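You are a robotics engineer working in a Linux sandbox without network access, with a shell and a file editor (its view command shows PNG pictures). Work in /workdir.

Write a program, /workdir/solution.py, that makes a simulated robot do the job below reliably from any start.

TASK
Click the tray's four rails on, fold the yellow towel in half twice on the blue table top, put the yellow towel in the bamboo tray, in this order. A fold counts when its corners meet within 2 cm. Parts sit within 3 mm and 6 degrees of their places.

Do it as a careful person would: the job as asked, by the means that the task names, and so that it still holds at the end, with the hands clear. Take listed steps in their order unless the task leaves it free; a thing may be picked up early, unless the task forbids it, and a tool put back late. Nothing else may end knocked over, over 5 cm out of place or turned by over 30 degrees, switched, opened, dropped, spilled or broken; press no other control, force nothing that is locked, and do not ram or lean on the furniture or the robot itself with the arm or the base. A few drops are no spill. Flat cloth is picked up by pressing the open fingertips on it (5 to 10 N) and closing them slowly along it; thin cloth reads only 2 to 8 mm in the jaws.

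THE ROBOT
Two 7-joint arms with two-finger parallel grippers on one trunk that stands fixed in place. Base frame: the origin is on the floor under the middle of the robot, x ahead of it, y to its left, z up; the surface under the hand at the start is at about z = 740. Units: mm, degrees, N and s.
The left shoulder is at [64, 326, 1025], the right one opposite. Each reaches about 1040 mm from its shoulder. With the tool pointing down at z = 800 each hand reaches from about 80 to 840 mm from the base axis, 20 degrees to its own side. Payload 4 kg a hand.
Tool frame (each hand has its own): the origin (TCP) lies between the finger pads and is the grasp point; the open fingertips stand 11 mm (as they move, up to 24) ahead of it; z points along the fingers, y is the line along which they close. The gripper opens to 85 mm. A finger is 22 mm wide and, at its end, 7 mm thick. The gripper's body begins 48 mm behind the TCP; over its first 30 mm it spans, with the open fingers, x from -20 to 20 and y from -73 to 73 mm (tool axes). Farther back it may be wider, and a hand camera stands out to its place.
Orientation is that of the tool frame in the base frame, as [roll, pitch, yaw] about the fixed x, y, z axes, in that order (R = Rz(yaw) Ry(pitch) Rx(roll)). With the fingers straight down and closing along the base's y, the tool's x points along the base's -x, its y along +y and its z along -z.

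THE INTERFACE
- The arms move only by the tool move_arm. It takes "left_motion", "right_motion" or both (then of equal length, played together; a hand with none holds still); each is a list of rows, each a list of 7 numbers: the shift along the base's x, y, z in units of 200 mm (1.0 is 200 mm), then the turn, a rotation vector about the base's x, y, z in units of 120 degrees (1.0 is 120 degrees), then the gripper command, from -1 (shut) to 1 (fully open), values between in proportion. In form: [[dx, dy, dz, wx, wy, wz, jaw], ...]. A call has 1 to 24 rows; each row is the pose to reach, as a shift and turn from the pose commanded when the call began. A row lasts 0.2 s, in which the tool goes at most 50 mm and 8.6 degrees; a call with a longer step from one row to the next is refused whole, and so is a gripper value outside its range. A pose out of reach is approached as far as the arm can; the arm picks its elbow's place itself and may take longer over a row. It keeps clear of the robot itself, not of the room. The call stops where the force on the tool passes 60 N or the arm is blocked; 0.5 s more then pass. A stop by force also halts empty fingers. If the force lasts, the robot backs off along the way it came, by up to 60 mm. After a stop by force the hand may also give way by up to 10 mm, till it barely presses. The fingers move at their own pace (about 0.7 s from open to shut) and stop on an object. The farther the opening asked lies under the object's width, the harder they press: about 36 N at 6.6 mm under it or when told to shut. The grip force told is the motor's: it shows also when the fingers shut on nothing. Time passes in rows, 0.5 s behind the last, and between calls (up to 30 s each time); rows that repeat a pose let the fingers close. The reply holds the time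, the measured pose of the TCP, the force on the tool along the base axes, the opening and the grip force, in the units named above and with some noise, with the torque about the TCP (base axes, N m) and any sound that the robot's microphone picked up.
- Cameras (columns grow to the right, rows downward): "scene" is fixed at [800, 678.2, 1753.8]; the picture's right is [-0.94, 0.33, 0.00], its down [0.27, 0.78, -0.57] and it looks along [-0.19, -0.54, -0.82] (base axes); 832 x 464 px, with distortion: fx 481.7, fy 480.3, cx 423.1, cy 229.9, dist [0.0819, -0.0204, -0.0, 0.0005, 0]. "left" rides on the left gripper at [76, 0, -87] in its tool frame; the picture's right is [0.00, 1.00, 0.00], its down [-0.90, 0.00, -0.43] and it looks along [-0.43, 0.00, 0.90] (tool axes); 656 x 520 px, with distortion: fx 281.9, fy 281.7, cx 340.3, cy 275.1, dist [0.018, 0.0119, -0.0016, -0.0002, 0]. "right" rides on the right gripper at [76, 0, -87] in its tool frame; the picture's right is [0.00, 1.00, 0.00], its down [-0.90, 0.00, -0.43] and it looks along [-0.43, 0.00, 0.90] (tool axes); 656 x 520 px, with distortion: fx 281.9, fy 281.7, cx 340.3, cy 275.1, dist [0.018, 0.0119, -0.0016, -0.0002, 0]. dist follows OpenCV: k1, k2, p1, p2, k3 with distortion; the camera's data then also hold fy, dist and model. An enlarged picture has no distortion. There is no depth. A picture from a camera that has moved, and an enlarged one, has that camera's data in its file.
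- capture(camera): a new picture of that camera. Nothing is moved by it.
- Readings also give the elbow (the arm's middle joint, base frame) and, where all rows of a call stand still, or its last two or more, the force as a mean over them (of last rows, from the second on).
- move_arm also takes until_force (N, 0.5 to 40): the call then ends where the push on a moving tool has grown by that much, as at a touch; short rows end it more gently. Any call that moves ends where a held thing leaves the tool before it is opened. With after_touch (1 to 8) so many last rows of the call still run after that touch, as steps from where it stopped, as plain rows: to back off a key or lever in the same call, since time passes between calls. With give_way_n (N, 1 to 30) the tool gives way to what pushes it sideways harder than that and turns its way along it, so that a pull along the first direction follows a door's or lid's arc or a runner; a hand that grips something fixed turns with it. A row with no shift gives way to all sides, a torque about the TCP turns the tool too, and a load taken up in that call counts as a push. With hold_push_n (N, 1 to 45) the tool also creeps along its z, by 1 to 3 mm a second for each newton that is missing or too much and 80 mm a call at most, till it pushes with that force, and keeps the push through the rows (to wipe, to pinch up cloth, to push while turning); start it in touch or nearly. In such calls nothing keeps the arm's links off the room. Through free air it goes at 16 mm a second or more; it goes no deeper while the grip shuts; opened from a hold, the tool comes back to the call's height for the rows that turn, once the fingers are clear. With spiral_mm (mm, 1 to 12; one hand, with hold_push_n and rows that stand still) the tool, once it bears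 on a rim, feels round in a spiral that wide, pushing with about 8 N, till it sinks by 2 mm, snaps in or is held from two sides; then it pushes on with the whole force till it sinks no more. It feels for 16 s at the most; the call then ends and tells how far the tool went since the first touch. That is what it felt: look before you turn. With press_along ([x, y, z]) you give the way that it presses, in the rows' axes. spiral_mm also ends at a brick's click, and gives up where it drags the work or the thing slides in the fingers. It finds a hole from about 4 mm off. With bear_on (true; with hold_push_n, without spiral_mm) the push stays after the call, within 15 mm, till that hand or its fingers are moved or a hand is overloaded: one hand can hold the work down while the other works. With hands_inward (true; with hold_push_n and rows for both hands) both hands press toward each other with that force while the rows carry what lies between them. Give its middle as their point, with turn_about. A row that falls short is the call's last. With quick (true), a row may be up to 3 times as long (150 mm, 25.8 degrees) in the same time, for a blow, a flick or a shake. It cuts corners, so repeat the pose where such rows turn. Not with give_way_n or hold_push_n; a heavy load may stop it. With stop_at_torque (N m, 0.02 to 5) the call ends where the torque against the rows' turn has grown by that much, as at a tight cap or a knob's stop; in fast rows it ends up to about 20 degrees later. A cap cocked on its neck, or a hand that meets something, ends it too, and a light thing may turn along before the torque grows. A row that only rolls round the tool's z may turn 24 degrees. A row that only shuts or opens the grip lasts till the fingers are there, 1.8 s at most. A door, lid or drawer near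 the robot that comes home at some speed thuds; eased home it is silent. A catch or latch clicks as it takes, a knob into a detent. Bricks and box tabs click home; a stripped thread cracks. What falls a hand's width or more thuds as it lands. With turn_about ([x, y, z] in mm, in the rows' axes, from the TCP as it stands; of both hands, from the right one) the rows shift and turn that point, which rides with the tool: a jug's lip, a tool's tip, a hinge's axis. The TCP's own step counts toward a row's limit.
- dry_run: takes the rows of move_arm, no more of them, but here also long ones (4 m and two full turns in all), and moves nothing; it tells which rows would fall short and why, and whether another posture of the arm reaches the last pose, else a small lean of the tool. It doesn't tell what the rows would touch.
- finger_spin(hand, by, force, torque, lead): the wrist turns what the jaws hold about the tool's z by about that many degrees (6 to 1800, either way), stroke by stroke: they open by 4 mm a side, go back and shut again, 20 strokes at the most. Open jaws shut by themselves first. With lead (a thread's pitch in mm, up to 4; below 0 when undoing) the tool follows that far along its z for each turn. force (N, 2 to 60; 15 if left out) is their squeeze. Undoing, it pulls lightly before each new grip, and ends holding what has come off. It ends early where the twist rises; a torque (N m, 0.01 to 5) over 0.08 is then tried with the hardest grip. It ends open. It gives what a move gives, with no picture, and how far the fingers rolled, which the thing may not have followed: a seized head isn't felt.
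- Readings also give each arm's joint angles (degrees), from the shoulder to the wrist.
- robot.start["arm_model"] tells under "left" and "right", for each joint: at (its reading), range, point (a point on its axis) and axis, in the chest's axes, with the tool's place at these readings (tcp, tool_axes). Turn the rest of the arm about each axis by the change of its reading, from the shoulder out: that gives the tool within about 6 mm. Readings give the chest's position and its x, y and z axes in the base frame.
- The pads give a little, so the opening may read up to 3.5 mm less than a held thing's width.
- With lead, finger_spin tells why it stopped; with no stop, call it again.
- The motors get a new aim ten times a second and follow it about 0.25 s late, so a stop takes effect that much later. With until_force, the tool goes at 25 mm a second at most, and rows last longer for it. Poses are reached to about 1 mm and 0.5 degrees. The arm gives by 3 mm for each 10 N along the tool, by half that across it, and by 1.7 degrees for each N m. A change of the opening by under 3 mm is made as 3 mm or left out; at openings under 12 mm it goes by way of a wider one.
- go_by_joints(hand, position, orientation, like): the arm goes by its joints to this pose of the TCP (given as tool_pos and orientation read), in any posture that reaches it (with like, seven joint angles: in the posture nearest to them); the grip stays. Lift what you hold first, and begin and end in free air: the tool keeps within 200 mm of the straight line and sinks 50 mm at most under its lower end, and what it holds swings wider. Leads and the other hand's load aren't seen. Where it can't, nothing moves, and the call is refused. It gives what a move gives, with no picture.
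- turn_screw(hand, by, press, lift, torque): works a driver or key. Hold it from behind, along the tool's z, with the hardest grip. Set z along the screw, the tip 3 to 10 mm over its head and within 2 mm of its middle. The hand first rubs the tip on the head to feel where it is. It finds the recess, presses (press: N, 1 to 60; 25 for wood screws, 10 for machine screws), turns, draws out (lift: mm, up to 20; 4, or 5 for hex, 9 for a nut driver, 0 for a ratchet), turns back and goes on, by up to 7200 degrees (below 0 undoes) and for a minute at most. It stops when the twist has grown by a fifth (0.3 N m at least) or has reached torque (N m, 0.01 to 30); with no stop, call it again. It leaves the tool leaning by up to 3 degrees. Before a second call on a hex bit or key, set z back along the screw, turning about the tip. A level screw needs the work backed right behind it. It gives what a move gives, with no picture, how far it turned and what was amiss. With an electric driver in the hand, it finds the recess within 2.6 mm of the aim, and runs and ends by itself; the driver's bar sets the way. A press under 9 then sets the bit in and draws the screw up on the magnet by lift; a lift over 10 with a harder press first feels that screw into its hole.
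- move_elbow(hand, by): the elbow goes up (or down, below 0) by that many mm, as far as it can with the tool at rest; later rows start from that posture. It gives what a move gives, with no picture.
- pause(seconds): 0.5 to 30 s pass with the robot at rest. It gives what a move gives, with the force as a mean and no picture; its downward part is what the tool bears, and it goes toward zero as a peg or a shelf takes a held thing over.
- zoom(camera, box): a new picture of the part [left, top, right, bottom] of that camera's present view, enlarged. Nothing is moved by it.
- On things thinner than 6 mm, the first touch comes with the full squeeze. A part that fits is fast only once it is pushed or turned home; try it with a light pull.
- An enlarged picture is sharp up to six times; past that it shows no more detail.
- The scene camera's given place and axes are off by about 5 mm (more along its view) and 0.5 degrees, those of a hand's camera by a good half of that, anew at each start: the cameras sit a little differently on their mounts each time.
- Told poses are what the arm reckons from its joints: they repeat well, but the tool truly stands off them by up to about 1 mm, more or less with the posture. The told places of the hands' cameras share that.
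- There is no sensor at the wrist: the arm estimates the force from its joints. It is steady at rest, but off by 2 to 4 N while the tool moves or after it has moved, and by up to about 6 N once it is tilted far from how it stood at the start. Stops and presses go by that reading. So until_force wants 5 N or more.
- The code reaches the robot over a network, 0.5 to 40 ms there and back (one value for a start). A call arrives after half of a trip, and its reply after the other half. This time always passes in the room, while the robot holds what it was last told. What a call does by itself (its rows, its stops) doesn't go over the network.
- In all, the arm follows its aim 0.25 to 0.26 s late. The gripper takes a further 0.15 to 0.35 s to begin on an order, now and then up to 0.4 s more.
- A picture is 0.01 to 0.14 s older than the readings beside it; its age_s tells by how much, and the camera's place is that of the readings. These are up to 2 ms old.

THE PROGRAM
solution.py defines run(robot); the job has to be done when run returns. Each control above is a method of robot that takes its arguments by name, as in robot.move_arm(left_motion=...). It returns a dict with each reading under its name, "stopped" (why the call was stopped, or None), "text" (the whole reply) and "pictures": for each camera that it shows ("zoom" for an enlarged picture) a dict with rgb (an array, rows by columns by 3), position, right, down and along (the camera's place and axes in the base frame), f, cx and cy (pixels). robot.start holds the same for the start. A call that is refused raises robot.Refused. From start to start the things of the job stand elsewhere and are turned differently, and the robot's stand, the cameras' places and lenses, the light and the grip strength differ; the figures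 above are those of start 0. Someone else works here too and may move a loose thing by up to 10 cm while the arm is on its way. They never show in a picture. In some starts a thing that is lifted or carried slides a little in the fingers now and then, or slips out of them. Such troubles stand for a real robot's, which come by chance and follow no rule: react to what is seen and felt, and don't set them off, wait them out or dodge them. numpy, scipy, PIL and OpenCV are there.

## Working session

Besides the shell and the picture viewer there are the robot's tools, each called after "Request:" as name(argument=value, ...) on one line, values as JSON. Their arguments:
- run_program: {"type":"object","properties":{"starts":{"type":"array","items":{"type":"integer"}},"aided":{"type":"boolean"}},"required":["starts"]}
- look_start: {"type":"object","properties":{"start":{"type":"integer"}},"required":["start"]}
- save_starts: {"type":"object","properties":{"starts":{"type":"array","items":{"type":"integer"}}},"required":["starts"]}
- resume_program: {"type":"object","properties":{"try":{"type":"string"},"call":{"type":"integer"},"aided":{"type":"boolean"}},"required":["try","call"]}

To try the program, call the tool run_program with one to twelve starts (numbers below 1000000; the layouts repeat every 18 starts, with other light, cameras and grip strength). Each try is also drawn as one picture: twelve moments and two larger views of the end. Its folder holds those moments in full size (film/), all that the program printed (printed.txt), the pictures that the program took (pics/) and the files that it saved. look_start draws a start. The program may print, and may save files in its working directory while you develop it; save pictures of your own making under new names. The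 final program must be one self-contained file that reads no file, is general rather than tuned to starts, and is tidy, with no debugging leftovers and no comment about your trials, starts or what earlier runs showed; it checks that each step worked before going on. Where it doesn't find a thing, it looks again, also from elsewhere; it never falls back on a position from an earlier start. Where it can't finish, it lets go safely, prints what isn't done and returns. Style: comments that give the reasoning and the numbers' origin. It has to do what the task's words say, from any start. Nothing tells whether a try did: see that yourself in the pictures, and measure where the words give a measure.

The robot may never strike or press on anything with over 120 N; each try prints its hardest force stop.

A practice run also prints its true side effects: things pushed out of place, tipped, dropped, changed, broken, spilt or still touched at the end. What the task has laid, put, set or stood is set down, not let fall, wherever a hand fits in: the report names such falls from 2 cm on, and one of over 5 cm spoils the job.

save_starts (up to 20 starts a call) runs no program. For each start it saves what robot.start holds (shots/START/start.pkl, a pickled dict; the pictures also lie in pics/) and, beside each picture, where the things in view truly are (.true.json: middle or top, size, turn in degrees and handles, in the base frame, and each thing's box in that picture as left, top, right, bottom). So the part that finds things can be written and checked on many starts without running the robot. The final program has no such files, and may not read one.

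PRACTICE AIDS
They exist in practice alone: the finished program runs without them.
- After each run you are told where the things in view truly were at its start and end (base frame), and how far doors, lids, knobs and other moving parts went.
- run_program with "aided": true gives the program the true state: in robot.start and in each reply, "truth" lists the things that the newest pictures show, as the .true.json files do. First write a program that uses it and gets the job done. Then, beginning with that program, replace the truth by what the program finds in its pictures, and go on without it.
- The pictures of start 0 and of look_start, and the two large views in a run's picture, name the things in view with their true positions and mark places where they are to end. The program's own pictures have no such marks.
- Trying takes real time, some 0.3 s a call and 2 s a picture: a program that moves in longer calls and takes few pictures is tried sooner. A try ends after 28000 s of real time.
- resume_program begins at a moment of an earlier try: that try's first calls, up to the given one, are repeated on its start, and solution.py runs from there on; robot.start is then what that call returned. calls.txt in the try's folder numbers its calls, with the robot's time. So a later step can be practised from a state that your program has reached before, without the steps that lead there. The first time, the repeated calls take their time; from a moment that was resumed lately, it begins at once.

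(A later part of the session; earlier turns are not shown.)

```bash
mkdir -p /workdir/dev && cd /workdir && cat > dev/base0.py <<'EOF'
import numpy as np, cv2, json, pickle
from scipy.spatial.transform import Rotation as Rot

DOWN = np.diag([-1.0, 1.0, -1.0])
def rz(a): return Rot.from_euler('z', a, degrees=True).as_matrix()
def ry(a): return Rot.from_euler('y', a, degrees=True).as_matrix()
def rx(a): return Rot.from_euler('x', a, degrees=True).as_matrix()

class Bot:
    def __init__(s, robot):
        s.r = robot; s.last = robot.start
        s.p = {h: np.array(robot.start[h+'_tool_pos'], float) for h in ('left','right')}
        s.R = {h: Rot.from_euler('xyz', robot.start[h+'_orientation'], degrees=True).as_matrix() for h in ('left','right')}
        s.jaw = {h: robot.start[h+'_grip_width']/42.5-1 if robot.start[h+'_grip_width']<84 else 1.0 for h in ('left','right')}
    def sync(s, h):
        s.p[h] = np.array(s.last[h+'_tool_pos'], float)
        s.R[h] = Rot.from_euler('xyz', s.last[h+'_orientation'], degrees=True).as_matrix()
    def move(s, h, p=None, R=None, w=None, step=45, hold=0, **kw):
        p = s.p[h] if p is None else np.array(p, float); R = s.R[h] if R is None else R
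        if w is not None: s.jaw[h] = float(np.clip(w/42.5-1, -1, 1))
        while True:
            d = p - s.p[h]; rv = Rot.from_matrix(R @ s.R[h].T).as_rotvec(degrees=True)
            n = max(1, int(np.ceil(np.linalg.norm(d)/step)), int(np.ceil(np.linalg.norm(rv)/8)))
            m = min(n, 24-hold)
            rows = [list(d*(i+1)/n/200)+list(rv*(i+1)/n/120)+[s.jaw[h]] for i in range(m)]
            if m == n: rows += [rows[-1]]*hold
            s.last = s.r.move_arm(**{h+'_motion': rows}, **kw)
            if s.last['stopped'] or kw:
                s.sync(h); return s.last
            s.p[h] = s.p[h] + d*m/n; s.R[h] = Rot.from_rotvec(rv*m/n, degrees=True).as_matrix() @ s.R[h]
            if m == n: return s.last
EOF
cat > dev/e1.py <<'EOF'
def run(robot):
    b = Bot(robot)
    print([m for m in dir(robot) if not m.startswith('_')])
    print(robot.start['truth'])
    r = b.move('left', [480,184,830], DOWN)
    print(r['text']); print({k:v for k,v in r.items() if k not in('pictures','text')}); print(r['pictures'].keys())
    r = robot.capture(camera='left'); print(r['text'])
    r = robot.zoom(camera='left', box=[100,150,350,350]); print(r['text']); print({k:(v if k!='rgb' else v.shape) for k,v in r['pictures']['zoom'].items()})
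    r = b.move('left', [400,184,790], ry(-25)@DOWN)
    r = b.move('left', [520,184,830], DOWN)
    r = b.move('left', [560,184,790], rz(180-10)@ry(-20)@DOWN)
    r = robot.capture(camera='left')
    r = robot.zoom(camera='left', box=[100,150,350,350])
    r = b.move('right', [610,-247,900], DOWN)
    r = robot.capture(camera='right')
    r = robot.zoom(camera='right', box=[150,50,400,250])
    r = robot.zoom(camera='scene', box=[310,100,450,220])
    r = robot.zoom(camera='scene', box=[340,190,480,310])
EOF
cat dev/base0.py dev/e1.py > solution.py
```

```text
(no output)
```

Request:
run_program(starts=[0], aided=true)

```text
start 0: the program ran to its end; ended at 12 s after 13 calls; force stops 0; side effects: none; picture: runs/002_start0/film.png
truly, at the start (base frame, mm): bamboo tray middle [610.0, -247.0, 758.0], turned 133.0 degrees; long tray rail middle [459.0, 405.0, 747.0], turned 127.0 degrees; long tray rail middle [460.0, 184.0, 747.0], turned -9.0 degrees; short tray rail middle [704.0, 421.0, 747.0], turned 152.0 degrees; short tray rail middle [584.0, 247.0, 747.0], turned -49.0 degrees; yellow towel middle [619.0, 59.0, 760.0], its own corners [[558.0, 159.0, 741.0], [555.0, 16.0, 741.0], [733.0, -3.0, 741.0], [679.0, 187.0, 741.0]], 22% lying open; blue table top top [670.0, 35.0, 740.0], turned 90.0 degrees; bamboo tray top [610.0, -247.0, 748.0], turned -47.0 degrees; cutlery divider middle [475.0, 610.0, 795.0], turned -90.0 degrees; cutlery divider middle [511.0, 610.0, 795.0], turned -90.0 degrees; divider packing middle [493.0, 610.0, 752.0], turned -90.0 degrees; drain bung middle [413.0, 610.0, 751.0], turned -90.0 degrees
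truly, at the end (base frame, mm): bamboo tray middle [610.0, -247.0, 758.0], turned 133.0 degrees; long tray rail middle [459.0, 405.0, 747.0], turned 127.0 degrees; long tray rail middle [460.0, 184.0, 747.0], turned -9.0 degrees; short tray rail middle [704.0, 421.0, 747.0], turned 152.0 degrees; short tray rail middle [584.0, 247.0, 747.0], turned -49.0 degrees; yellow towel middle [619.0, 59.0, 760.0], its own corners [[558.0, 159.0, 741.0], [555.0, 16.0, 741.0], [733.0, -3.0, 741.0], [679.0, 187.0, 741.0]], 22% lying open; blue table top top [670.0, 35.0, 740.0], turned 90.0 degrees; bamboo tray top [610.0, -247.0, 748.0], turned -47.0 degrees; cutlery holder middle [608.0, 610.0, 784.0], turned -90.0 degrees; cutlery divider middle [511.0, 610.0, 795.0], turned -90.0 degrees; divider packing middle [493.0, 610.0, 752.0], turned -90.0 degrees; cutlery divider middle [475.0, 610.0, 795.0], turned -90.0 degrees
40.2], 'right_elbow': [299.0, -310.0, 1371.2], "left joints allow a turn about the tool's z of": [70.0, -310.0], 'chest position': [0.0, -0.1, 1024.9], 'chest axes': [[1.0, -0.0001, 0.0], [0.0001, 1.0, 0.0], [0.0, 0.0, 1.0]], 'truth': [{'name': 'bamboo tray', 'centre': [610.0, -247.0, 758.0], 'size': [226.0, 300.0, 36.0], 'yaw': 133.0, 'tilt': 0, 'foot_top_z': [740.0, 776.0]}, {'name': 'long tray rail', 'centre': [459.0, 405.0, 747.0], 'size': [15.0, 210.0, 26.0], 'yaw': 127.0, 'tilt': 90, 'foot_top_z': [740.0, 755.0]}, {'name': 'long tray rail', 'centre': [460.0, 184.0, 747.0], 'size': [15.0, 210.0, 26.0], 'yaw': -9.0, 'tilt': 90, 'foot_top_z': [740.0, 755.0]}, {'name': 'short tray rail', 'centre': [704.0, 421.0, 747.0], 'size': [140.0, 15.0, 26.0], 'yaw': 152.0, 'tilt': 90, 'foot_top_z': [740.0, 755.0]}, {'name': 'short tray rail', 'centre': [584.0, 247.0,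 747.0], 'size': [140.0, 15.0, 26.0], 'yaw': -49.0, 'tilt': 90, 'foot_top_z': [740.0, 755.0]}, {'name': 'yellow towel', 'centre': [619.0, 59.0, 760.0], 'corners': [[533.0, 140.0, 744.0], [592.0, -45.0, 763.0], [728.0, -18.0, 745.0], [679.0, 187.0, 741.0]], 'top_z': 809.0, 'own_corners': [[558.0, 159.0, 741.0], [555.0, 16.0, 741.0], [733.0, -3.0, 741.0], [679.0, 187.0, 741.0]], 'lies_open': 0.22}, {'name': 'blue table top', 'top': [670.0, 35.0, 740.0], 'size': [960.0, 615.0], 'yaw': 90.0}, {'name': 'bamboo tray', 'top': [610.0, -247.0, 748.0], 'size': [198.0, 272.0], 'yaw': -47.0}, {'name': 'cutlery divider', 'centre': [475.0, 610.0, 795.0], 'size': [48.0, 4.0, 102.0], 'yaw': -90.0, 'tilt': 0, 'foot_top_z': [744.0, 846.0]}, {'name': 'cutlery divider', 'centre': [511.0, 610.0, 795.0], 'size': [48.0, 4.0, 102.0], 'yaw': -90.0, 'tilt': 0, 'foot_top_z': [744.0, 846.0]}, {'name': 'divider packing', 'centre': [493.0, 610.0, 752.0], 'size': [64.0, 60.0, 24.0], 'yaw': -90.0, 'tilt': 0, 'foot_top_z': [740.0, 764.0]}, {'name': 'drain bung', 'centre': [413.0, 610.0, 751.0], 'size': [24.0, 24.0, 22.0], 'yaw': -90.0, 'tilt': 0, 'foot_top_z': [740.0, 762.0]}, {'name': 'cutlery holder', 'centre': [608.0, 610.0, 784.0], 'size': [56.0, 96.0, 88.0], 'yaw': -90.0, 'tilt': 0, 'foot_top_z': [740.0, 828.0]}]}
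dict_keys([])
taken
2.61 times; it has an f, cx and cy of its own
{'position': array([403.7, 183.9, 917.1]), 'right': array([ 2.8e-03,  1.0e+00, -5.0e-04]), 'down': array([ 0.9033, -0.0023,  0.4292]), 'along': array([ 0.4292, -0.0017, -0.9033]), 'f': 736.7, 'cx': 623.2, 'cy': 325.1, 'age_s': 0.018, 'rgb': (521, 656, 3)}
```

```bash
cd /workdir; ls runs/002_start0 runs/002_start0/*/; cat runs/002_start0/calls.txt | cut -c1-200; head -c 300 runs/002_start0/printed.txt; grep -v truth runs/002_start0/printed.txt | sed -n 3,25p | cut -c1-300
```

```text
runs/002_start0:
calls.txt
film
film.png
pics
printed.txt
solution.py

runs/002_start0/film/:
00_0s.png
01_0s.png
02_5s.png
03_5s.png
04_5s.png
05_5s.png
06_10s.png
07_10s.png
08_10s.png
09_10s.png
10_12s.png
11_12s.png

runs/002_start0/pics/:
000_left.json
000_left.png
000_right.json
000_right.png
000_scene.json
000_scene.png
002_left.json
002_left.png
003_zoom.json
003_zoom.png
008_left.json
008_left.png
009_zoom.json
009_zoom.png
012_right.json
012_right.png
013_zoom.json
013_zoom.png
014_zoom.json
014_zoom.png
015_zoom.json
015_zoom.png
1 1.9 s move_arm
2 2.0 s capture
3 2.0 s zoom
4 3.7 s move_arm
5 5.5 s move_arm
6 10.4 s move_arm
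7 10.4 s capture
8 10.5 s zoom
9 12.0 s move_arm
10 12.0 s capture
11 12.1 s zoom
12 12.1 s zoom
13 12.2 s zoom
['Refused', 'start']
[{'name': 'bamboo tray', 'centre': [610.0, -247.0, 758.0], 'size': [226.0, 300.0, 36.0], 'yaw': 133.0, 'tilt': 0, 'foot_top_z': [740.0, 776.0]}, {'name': 'long tray rail', 'centre': [459.0, 405.0, 747.0], 'size': [15.0, 210.0, 26.0], 'yaw': 127.0, 'tilt': 90, 'foot_top_z': [740.time_s: 1.9
left_tool_pos: [479.4, 183.3, 830.0]
left_orientation: [180.0, -0.1, 179.9]
left_ft_force: [-1.3, 0.9, -1.0]
left_wrist_torque: [-0.11, -0.14, -0.01]
left_grip_width: 85.3
left_finger_force: 0.0
left_joint angles: [155.0, -61.7, 102.0, 105.8, 64.6, 72.3, 106.4]
left_elbow: [399.0, 472.9, 1229.9]
right_tool_pos: [531.8, -108.0, 999.0]
right_orientation: [179.9, 0.0, -180.0]
right_ft_force: [-0.1, -0.1, -1.1]
right_wrist_torque: [-0.09, -0.03, 0.0]
right_grip_width: 85.3
right_finger_force: 0.2
right_joint angles: [6.2, 35.2, -34.6, 72.3, 19.5, 78.2, 140.2]
right_elbow: [299.0, -310.0, 1371.2]
left joints allow a turn about the tool's z of: [70.0, -310.0]
chest position: [0.0, -0.1, 1024.9]
chest axes: [[1.0, -0.0001, 0.0], [0.0001, 1.0, 0.0], [0.0, 0.0, 1.0]]
dict_keys([])
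taken
2.61 times; it has an f, cx and cy of its own
```

```bash
cd /workdir; cat > dev/mont.py <<'EOF'
import sys,cv2,numpy as np,os
# usage: mont.py out cols width files...
out=sys.argv[1]; cols=int(sys.argv[2]); W=int(sys.argv[3]); fs=sys.argv[4:]
ims=[]
for f in fs:
    im=cv2.imread(f); h=int(im.shape[0]*W/im.shape[1]); im=cv2.resize(im,(W,h),interpolation=cv2.INTER_AREA if W<im.shape[1] else cv2.INTER_CUBIC)
    cv2.putText(im,os.path.basename(f)[:-4],(4,14),0,0.45,(0,0,255),1); ims.append(im)
rows=[]
for i in range(0,len(ims),cols):
    r=ims[i:i+cols]; H=max(x.shape[0] for x in r)
    r=[np.pad(x,((0,H-x.shape[0]),(0,0),(0,0))) for x in r]+[np.zeros((H,W,3),np.uint8)]*(cols-len(r))
    rows.append(np.hstack(r))
cv2.imwrite(out,np.vstack(rows))
EOF
cd runs/002_start0/pics; python3 ../../../dev/mont.py /workdir/pics/a.png 3 600 002_left.png 003_zoom.png 008_left.png 009_zoom.png 012_right.png 013_zoom.png 014_zoom.png 015_zoom.png
```

```text
(no output)
```

View /workdir/pics/a.png

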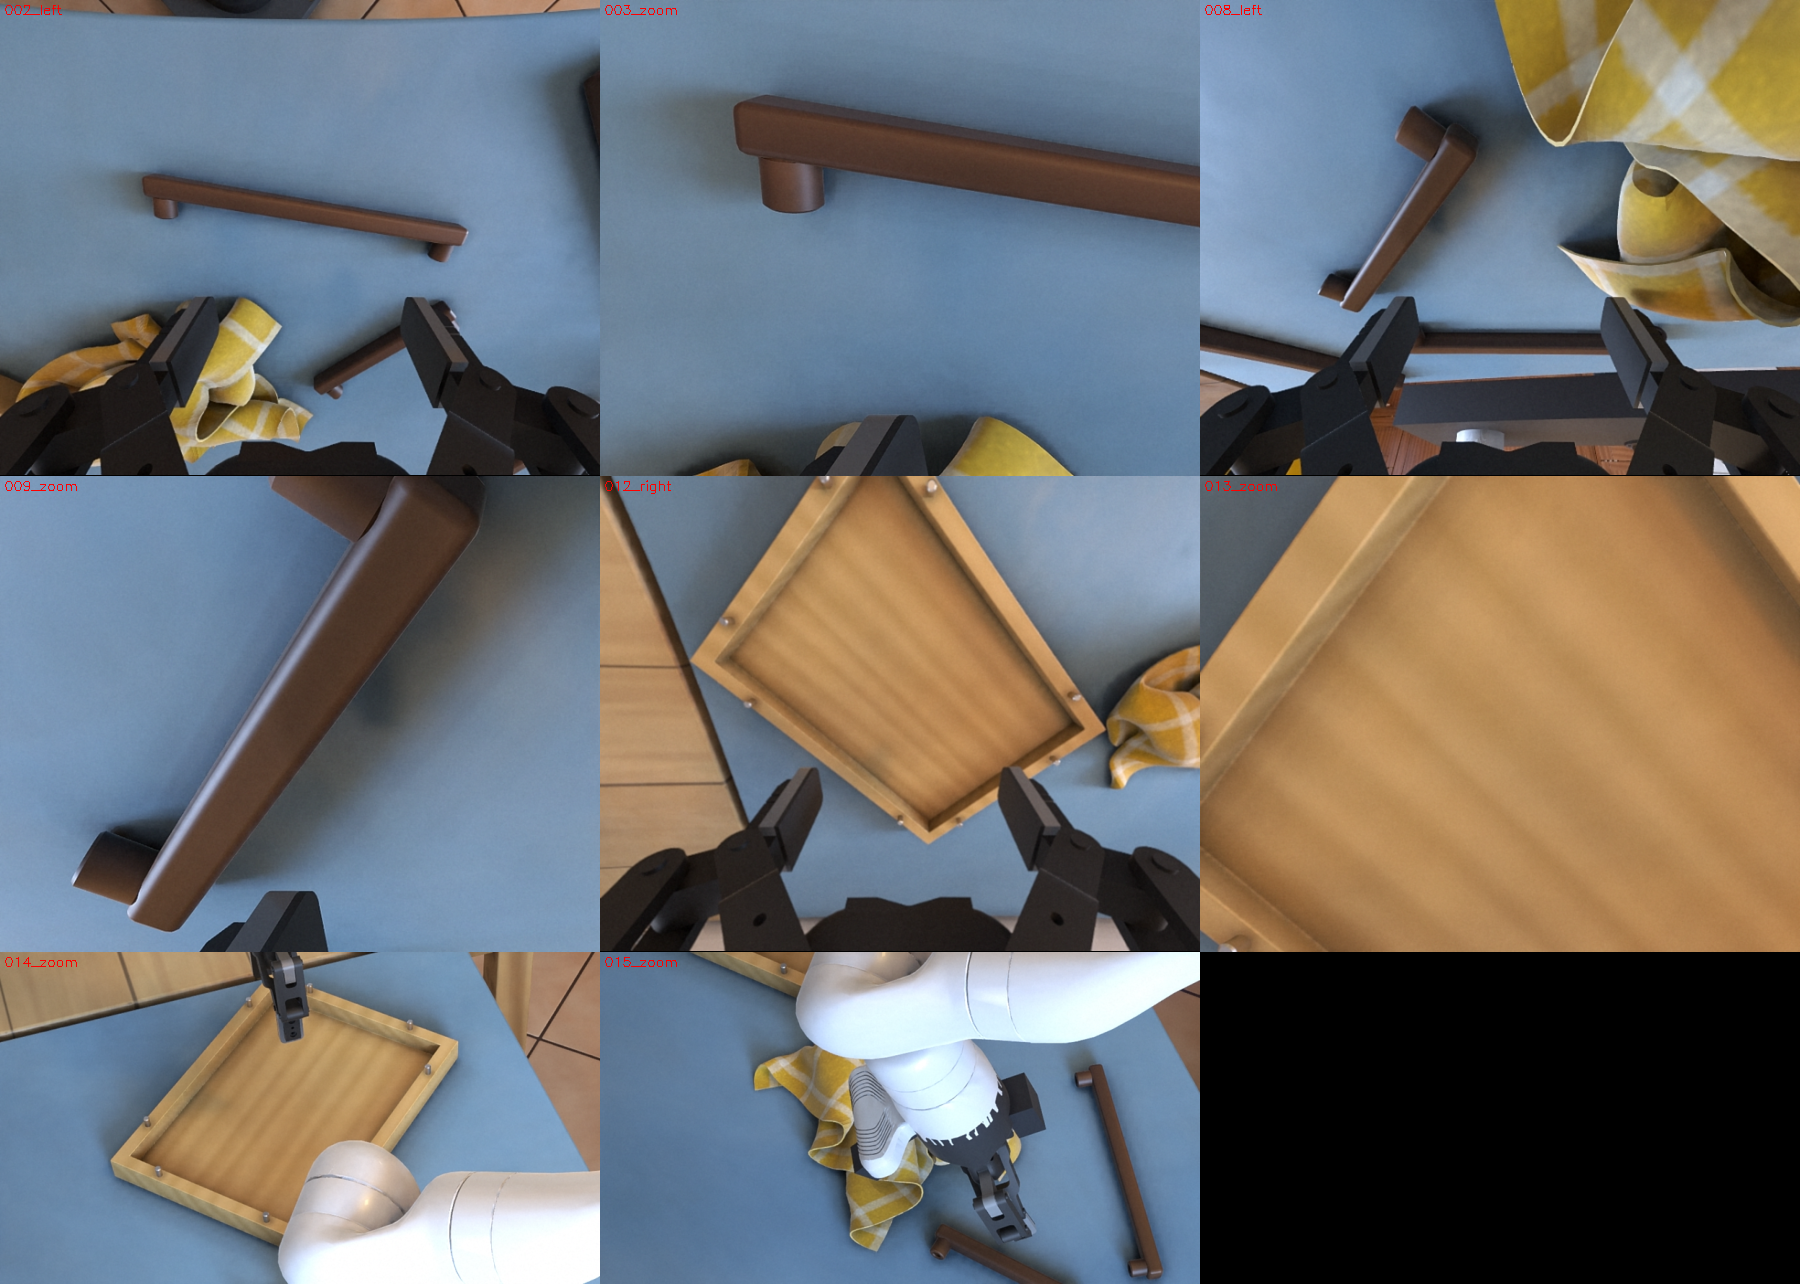

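```bash
cd /workdir && cat > dev/e2.py <<'EOF'
def tw(r):
    for t in r['truth']:
        if 'towel' in t['name']: return t
def run(robot):
    b = Bot(robot)
    t = tw(robot.start); print(t)
    c = np.array(t['own_corners'][3]); m = np.array(t['centre'])
    d = (m-c)[:2]; d/=np.linalg.norm(d)
    g = c[:2]+d*22
    yaw = np.degrees(np.arctan2(d[1],d[0]))
    yaw = (yaw+90)%180-90
    R = rz(yaw)@DOWN
    b.move('right',[450,-300,1050],DOWN)
    b.move('left',[*g,830],R,w=36)
    robot.capture(camera='left')
    b.move('left',[*g,775],R)
    r = b.move('left',[*g,745],R,step=5,until_force=6); print(r['stopped'],r['left_tool_pos'],r['left_ft_force'])
    robot.capture(camera='left')
    r = robot.move_arm(left_motion=[[0,0,0,0,0,0,w/42.5-1] for w in np.linspace(34,0,10)]+[[0,0,0,0,0,0,-1]]*2, hold_push_n=7); b.last=r; b.sync('left'); b.jaw['left']=-1
    print(r['text'])
    robot.capture(camera='left')
    b.move('left',[*g,900],R,step=25)
    r=robot.capture(camera='scene'); print(tw(r), r['left_grip_width'])
    b.move('left',[550,50,1280],R,step=25)
    robot.pause(seconds=2)
    r=robot.capture(camera='scene'); print(tw(r), r['left_grip_width'],r['left_tool_pos'])
    b.move('right',[520,-300,1000],rx(70)@rz(90)@DOWN)
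    r=robot.capture(camera='right'); print(tw(r), r['right_tool_pos'], r['right_orientation'])
    r=robot.capture(camera='left')
    r=robot.capture(camera='scene')
EOF
cat dev/base0.py dev/e2.py > solution.py
```

```text
(no output)
```

Request:
run_program(starts=[0], aided=true)

```text
start 0: the program crashed; ended at 14 s after 10 calls; force stops 0; side effects: glass towel is still touched; picture: runs/003_start0/film.png
truly, at the start (base frame, mm): bamboo tray middle [610.0, -247.0, 758.0], turned 133.0 degrees; long tray rail middle [459.0, 405.0, 747.0], turned 127.0 degrees; long tray rail middle [460.0, 184.0, 747.0], turned -9.0 degrees; short tray rail middle [704.0, 421.0, 747.0], turned 152.0 degrees; short tray rail middle [584.0, 247.0, 747.0], turned -49.0 degrees; yellow towel middle [619.0, 59.0, 760.0], its own corners [[558.0, 159.0, 741.0], [555.0, 16.0, 741.0], [733.0, -3.0, 741.0], [679.0, 187.0, 741.0]], 22% lying open; blue table top top [670.0, 35.0, 740.0], turned 90.0 degrees; bamboo tray top [610.0, -247.0, 748.0], turned -47.0 degrees; cutlery divider middle [475.0, 610.0, 795.0], turned -90.0 degrees; cutlery divider middle [511.0, 610.0, 795.0], turned -90.0 degrees; divider packing middle [493.0, 610.0, 752.0], turned -90.0 degrees; drain bung middle [413.0, 610.0, 751.0], turned -90.0 degrees
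truly, at the end (base frame, mm): bamboo tray middle [610.0, -247.0, 758.0], turned 133.0 degrees; long tray rail middle [459.0, 405.0, 747.0], turned 127.0 degrees; long tray rail middle [460.0, 184.0, 747.0], turned -9.0 degrees; short tray rail middle [704.0, 421.0, 747.0], turned 152.0 degrees; short tray rail middle [584.0, 247.0, 747.0], turned -49.0 degrees; yellow towel middle [625.0, 72.0, 777.0], its own corners [[550.0, 165.0, 741.0], [555.0, 17.0, 741.0], [737.0, -12.0, 741.0], [658.0, 190.0, 832.0]], 24% lying open; bamboo tray top [610.0, -247.0, 748.0], turned -47.0 degrees
{'name': 'yellow towel', 'centre': [619.0, 59.0, 760.0], 'corners': [[533.0, 140.0, 744.0], [592.0, -45.0, 763.0], [728.0, -18.0, 745.0], [679.0, 187.0, 741.0]], 'top_z': 809.0, 'own_corners': [[558.0, 159.0, 741.0], [555.0, 16.0, 741.0], [733.0, -3.0, 741.0], [679.0, 187.0, 741.0]], 'lies_open': 0.22}
stopped in row 4 (left hand): the force on the tool changed by as much as was asked; the commanded pose now lies on the row's line, as far along as the tool got [670.1, 167.1, 764.6] [-0.5, -0.2, 1.4]
time_s: 12.5
left_tool_pos: [672.1, 165.6, 766.1]
left_orientation: [-179.7, -0.2, -115.3]
left_ft_force: [-0.2, 0.0, 6.9]
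left_mean force: [-1.28, -0.37, 6.88]
left_wrist_torque: [-0.34, -0.11, -0.13]
left_grip_width: 2.2
left_finger_force: 36.3
left_joint angles: [170.5, -72.3, 119.6, 62.9, 59.6, 73.4, 71.1]
left_elbow: [456.1, 380.8, 1157.9]
right_tool_pos: [449.4, -300.1, 1050.1]
right_orientation: [180.0, 0.0, -180.0]
right_ft_force: [-1.0, -0.3, -0.2]
right_mean force: [-0.99, -0.34, -0.25]
right_wrist_torque: [-0.04, -0.09, -0.04]
right_grip_width: 85.3
right_finger_force: 0.1
right_joint angles: [-24.8, 15.3, -37.6, 91.5, 9.5, 76.5, 166.0]
right_elbow: [154.1, -380.9, 1432.2]
left joints allow a turn about the tool's z of: [110.0, -250.0]
chest position: [-0.2, -0.2, 1024.9]
chest axes: [[1.0, 0.0, 0.0002], [0.0, 1.0, 0.0001], [-0.0002, -0.0001, 1.0]]
Traceback (most recent call last):
  File "solution.py", line 54, in run
    r=robot.capture(camera='scene'); print(tw(r), r['left_grip_width'])
                                                  ~^^^^^^^^^^^^^^^^^^^
KeyError: 'left_grip_width'
```

```bash
cd /workdir; d=$(ls -d runs/* | tail -1); cat $d/printed.txt | cut -c1-400; python3 dev/mont.py pics/a.png 3 600 $(ls $d/pics/*.png | grep -v /000_)
```

```text
{'name': 'yellow towel', 'centre': [619.0, 59.0, 760.0], 'corners': [[533.0, 140.0, 744.0], [592.0, -45.0, 763.0], [728.0, -18.0, 745.0], [679.0, 187.0, 741.0]], 'top_z': 809.0, 'own_corners': [[558.0, 159.0, 741.0], [555.0, 16.0, 741.0], [733.0, -3.0, 741.0], [679.0, 187.0, 741.0]], 'lies_open': 0.22}
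stopped in row 4 (left hand): the force on the tool changed by as much as was asked; the commanded pose now lies on the row's line, as far along as the tool got [670.1, 167.1, 764.6] [-0.5, -0.2, 1.4]
time_s: 12.5
left_tool_pos: [672.1, 165.6, 766.1]
left_orientation: [-179.7, -0.2, -115.3]
left_ft_force: [-0.2, 0.0, 6.9]
left_mean force: [-1.28, -0.37, 6.88]
left_wrist_torque: [-0.34, -0.11, -0.13]
left_grip_width: 2.2
left_finger_force: 36.3
left_joint angles: [170.5, -72.3, 119.6, 62.9, 59.6, 73.4, 71.1]
left_elbow: [456.1, 380.8, 1157.9]
right_tool_pos: [449.4, -300.1, 1050.1]
right_orientation: [180.0, 0.0, -180.0]
right_ft_force: [-1.0, -0.3, -0.2]
right_mean force: [-0.99, -0.34, -0.25]
right_wrist_torque: [-0.04, -0.09, -0.04]
right_grip_width: 85.3
right_finger_force: 0.1
right_joint angles: [-24.8, 15.3, -37.6, 91.5, 9.5, 76.5, 166.0]
right_elbow: [154.1, -380.9, 1432.2]
left joints allow a turn about the tool's z of: [110.0, -250.0]
chest position: [-0.2, -0.2, 1024.9]
chest axes: [[1.0, 0.0, 0.0002], [0.0, 1.0, 0.0001], [-0.0002, -0.0001, 1.0]]
Traceback (most recent call last):
  File "solution.py", line 54, in run
    r=robot.capture(camera='scene'); print(tw(r), r['left_grip_width'])
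                                                  ~^^^^^^^^^^^^^^^^^^^
KeyError: 'left_grip_width'
```

View /workdir/pics/a.png

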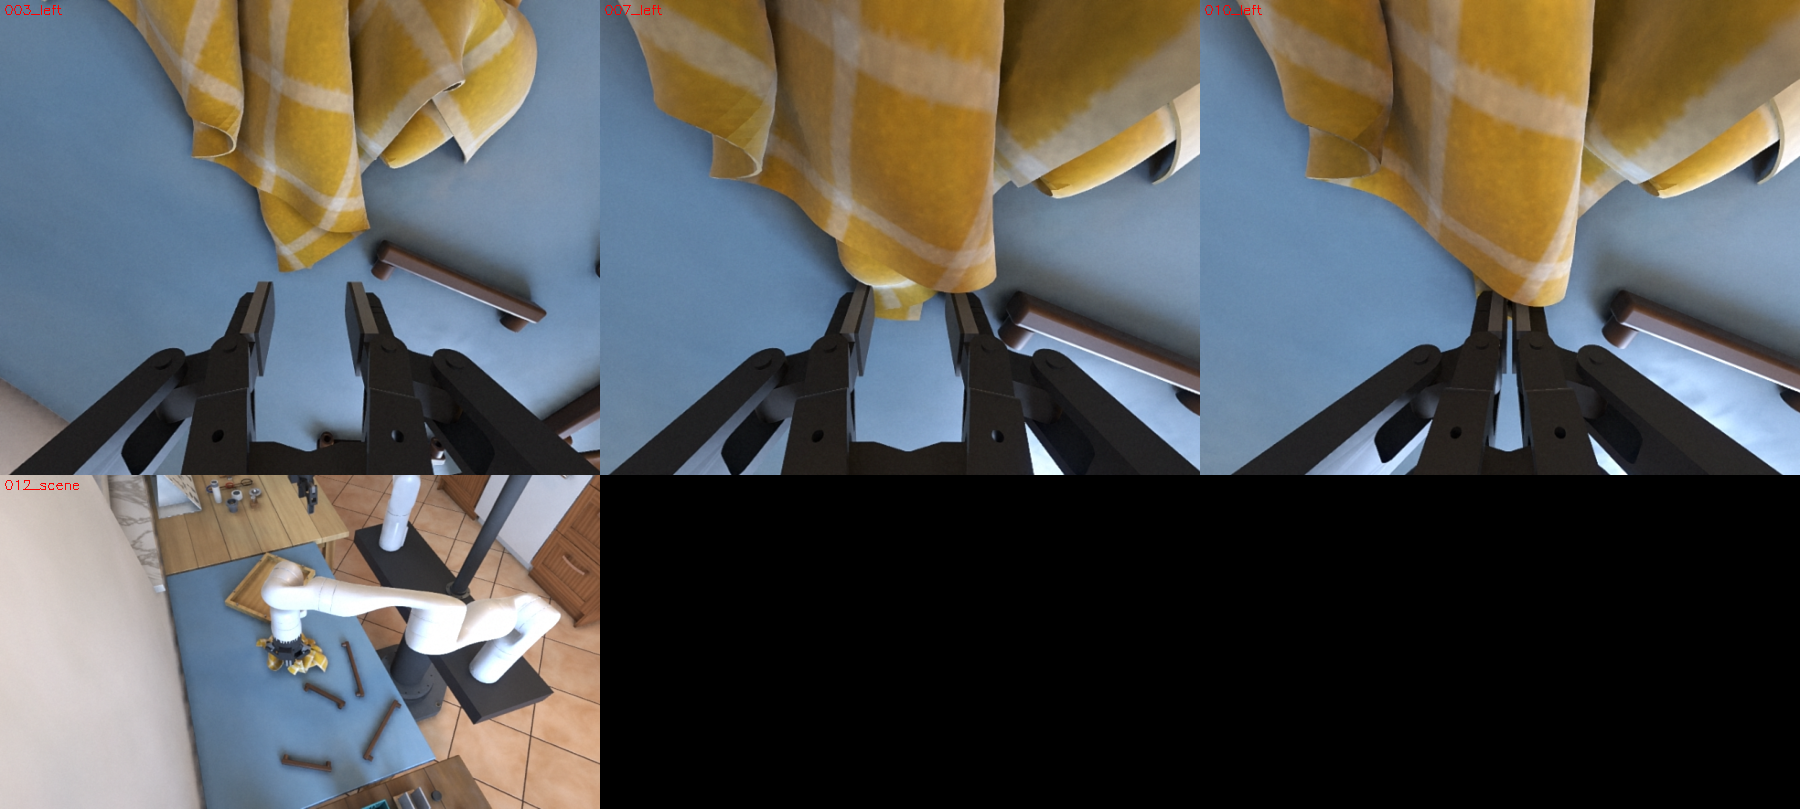

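```bash
cd /workdir && sed -i "s/print(tw(r), r\['left_grip_width'\])/print(tw(r), r.keys())/; s/print(tw(r), r\['left_grip_width'\],r\['left_tool_pos'\])/print(tw(r),b.last['left_tool_pos'],b.last['left_grip_width'])/; s/print(tw(r), r\['right_tool_pos'\], r\['right_orientation'\])/print(tw(r), b.last['right_tool_pos'], b.last['right_orientation'])/; s/    print(r\['text'\])//" dev/e2.py; cat dev/base0.py dev/e2.py > solution.py
```

```text
(no output)
```

Request:
run_program(starts=[0], aided=true)

```text
start 0: the program ran to its end; ended at 22 s after 17 calls; force stops 0; side effects: glass towel is still touched; picture: runs/004_start0/film.png
truly, at the start (base frame, mm): bamboo tray middle [610.0, -247.0, 758.0], turned 133.0 degrees; long tray rail middle [459.0, 405.0, 747.0], turned 127.0 degrees; long tray rail middle [460.0, 184.0, 747.0], turned -9.0 degrees; short tray rail middle [704.0, 421.0, 747.0], turned 152.0 degrees; short tray rail middle [584.0, 247.0, 747.0], turned -49.0 degrees; yellow towel middle [619.0, 59.0, 760.0], its own corners [[558.0, 159.0, 741.0], [555.0, 16.0, 741.0], [733.0, -3.0, 741.0], [679.0, 187.0, 741.0]], 22% lying open; blue table top top [670.0, 35.0, 740.0], turned 90.0 degrees; bamboo tray top [610.0, -247.0, 748.0], turned -47.0 degrees; cutlery divider middle [475.0, 610.0, 795.0], turned -90.0 degrees; cutlery divider middle [511.0, 610.0, 795.0], turned -90.0 degrees; divider packing middle [493.0, 610.0, 752.0], turned -90.0 degrees; drain bung middle [413.0, 610.0, 751.0], turned -90.0 degrees
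truly, at the end (base frame, mm): bamboo tray middle [610.0, -247.0, 758.0], turned 133.0 degrees; long tray rail middle [459.0, 405.0, 747.0], turned 127.0 degrees; long tray rail middle [460.0, 184.0, 747.0], turned -9.0 degrees; short tray rail middle [704.0, 421.0, 747.0], turned 152.0 degrees; short tray rail middle [584.0, 247.0, 747.0], turned -49.0 degrees; yellow towel middle [610.0, 80.0, 829.0], its own corners [[602.0, 205.0, 745.0], [554.0, 20.0, 741.0], [708.0, 71.0, 741.0], [614.0, 151.0, 964.0]], 17% lying open; blue table top top [670.0, 35.0, 740.0], turned 90.0 degrees; bamboo tray top [610.0, -247.0, 748.0], turned -47.0 degrees
{'name': 'yellow towel', 'centre': [619.0, 59.0, 760.0], 'corners': [[533.0, 140.0, 744.0], [592.0, -45.0, 763.0], [728.0, -18.0, 745.0], [679.0, 187.0, 741.0]], 'top_z': 809.0, 'own_corners': [[558.0, 159.0, 741.0], [555.0, 16.0, 741.0], [733.0, -3.0, 741.0], [679.0, 187.0, 741.0]], 'lies_open': 0.22}
stopped in row 4 (left hand): the force on the tool changed by as much as was asked; the commanded pose now lies on the row's line, as far along as the tool got [670.1, 167.1, 764.6] [-0.5, -0.2, 1.4]
{'name': 'yellow towel', 'centre': [625.0, 72.0, 777.0], 'corners': [[530.0, 140.0, 743.0], [592.0, -24.0, 777.0], [729.0, -25.0, 746.0], [669.0, 183.0, 841.0]], 'top_z': 884.0, 'own_corners': [[550.0, 165.0, 741.0], [555.0, 17.0, 741.0], [737.0, -12.0, 741.0], [659.0, 189.0, 832.0]], 'lies_open': 0.24} dict_keys(['stopped', 'text', 'taken', 'truth', 'pictures'])
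{'name': 'yellow towel', 'centre': [610.0, 80.0, 829.0], 'corners': [[543.0, 99.0, 754.0], [629.0, -37.0, 757.0], [723.0, 48.0, 757.0], [602.0, 205.0, 745.0]], 'top_z': 1015.0, 'own_corners': [[602.0, 205.0, 745.0], [554.0, 20.0, 741.0], [713.0, 66.0, 741.0], [614.0, 151.0, 964.0]], 'lies_open': 0.17} [626.0, 129.6, 1024.1] 2.2
{'name': 'yellow towel', 'centre': [610.0, 80.0, 829.0], 'corners': [[543.0, 99.0, 754.0], [629.0, -37.0, 758.0], [720.0, 52.0, 755.0], [602.0, 205.0, 745.0]], 'top_z': 1015.0, 'own_corners': [[602.0, 205.0, 745.0], [554.0, 20.0, 741.0], [708.0, 71.0, 741.0], [614.0, 151.0, 964.0]], 'lies_open': 0.17} [500.0, -300.1, 1013.9] [160.8, 50.8, -129.0]
```

```bash
cd /workdir; d=$(ls -d runs/* | tail -1); python3 dev/mont.py pics/a.png 3 600 $(ls $d/pics/*.png | grep -v /000_ | tail -4) $d/film/1[01]*
```

```text
(no output)
```

View /workdir/pics/a.png

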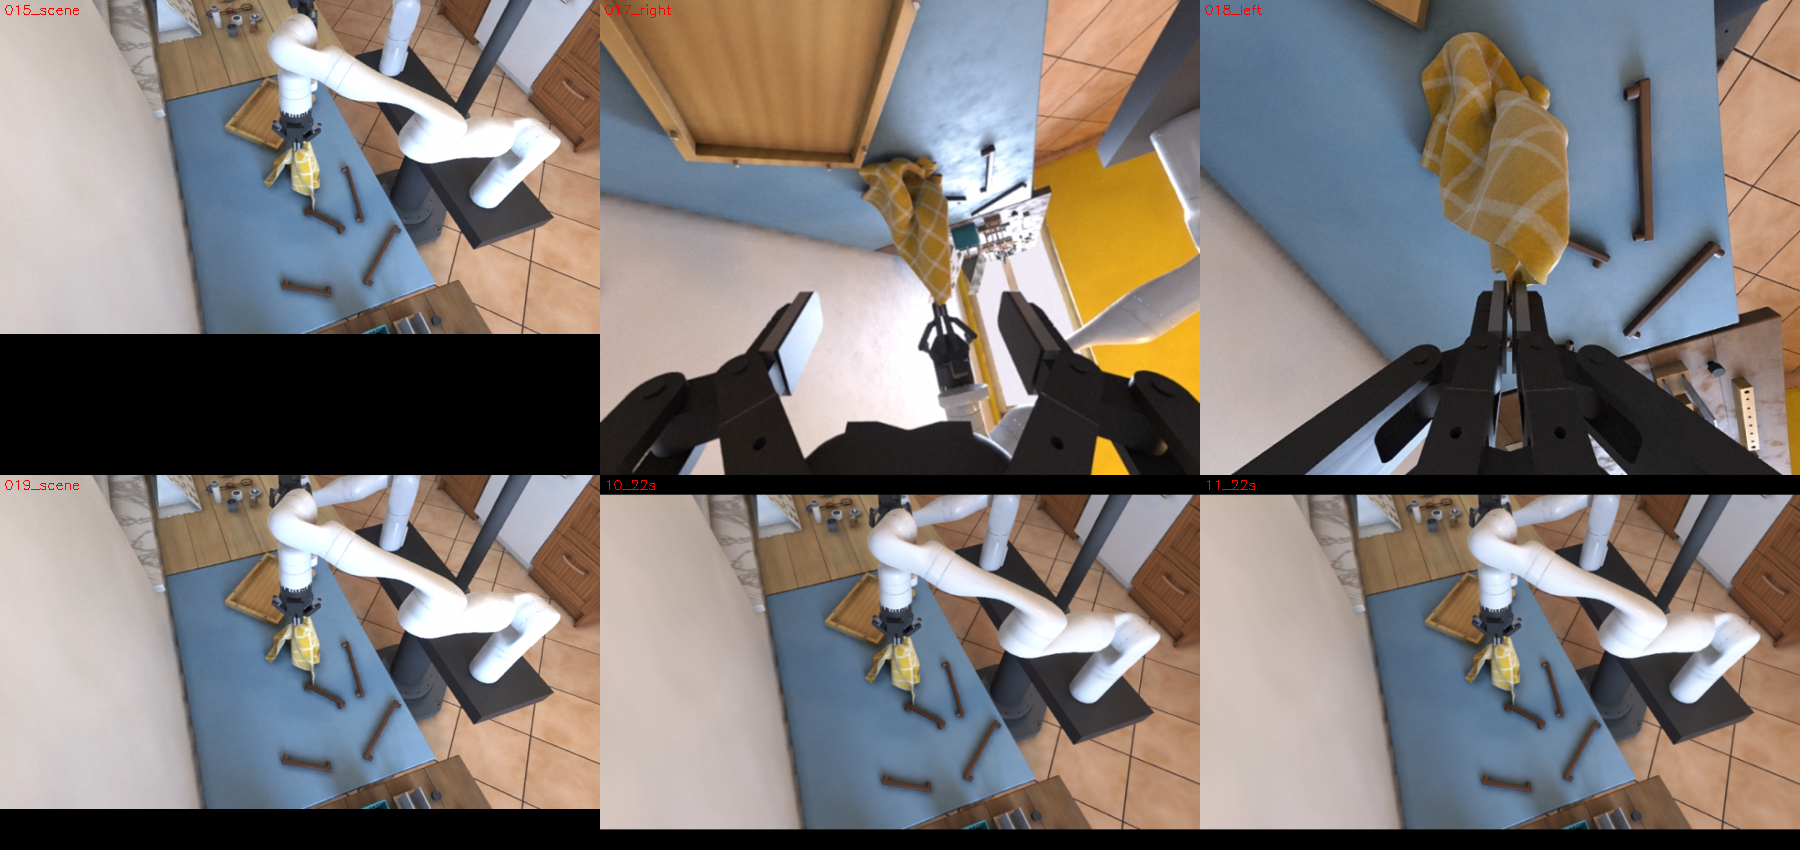

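```bash
cd /workdir && cat > dev/e3.py <<'EOF'
def run(robot):
    b = Bot(robot)
    def dr(h,p,R):
        d=np.array(p)-b.p[h]; rv=Rot.from_matrix(R@b.R[h].T).as_rotvec(degrees=True)
        r=robot.dry_run(**{h+'_motion':[list(d/200*k/3)+list(rv/120*k/3)+[1] for k in (1,2,3)]})
        print(h,p,{k:v for k,v in r.items() if k not in ('truth',)})
    dr('left',[500,100,900],DOWN)
    dr('left',[550,50,1280],DOWN)
    dr('left',[550,50,1280],ry(-90)@DOWN)
    dr('left',[530,-100,1000],DOWN)
    dr('left',[500,200,900],rz(170)@DOWN)
    dr('left',[500,200,900],rz(-170)@DOWN)
    dr('right',[500,-200,900],rz(170)@DOWN)
    dr('right',[500,-200,900],rz(-170)@DOWN)
    r=b.move('left',[550,50,1280],DOWN); print(r['text'])
    r=robot.go_by_joints(hand='left',position=[500,200,1000],orientation=[180,0,0]); print(r['text'])
EOF
cat dev/base0.py dev/e3.py > solution.py
```

```text
(no output)
```

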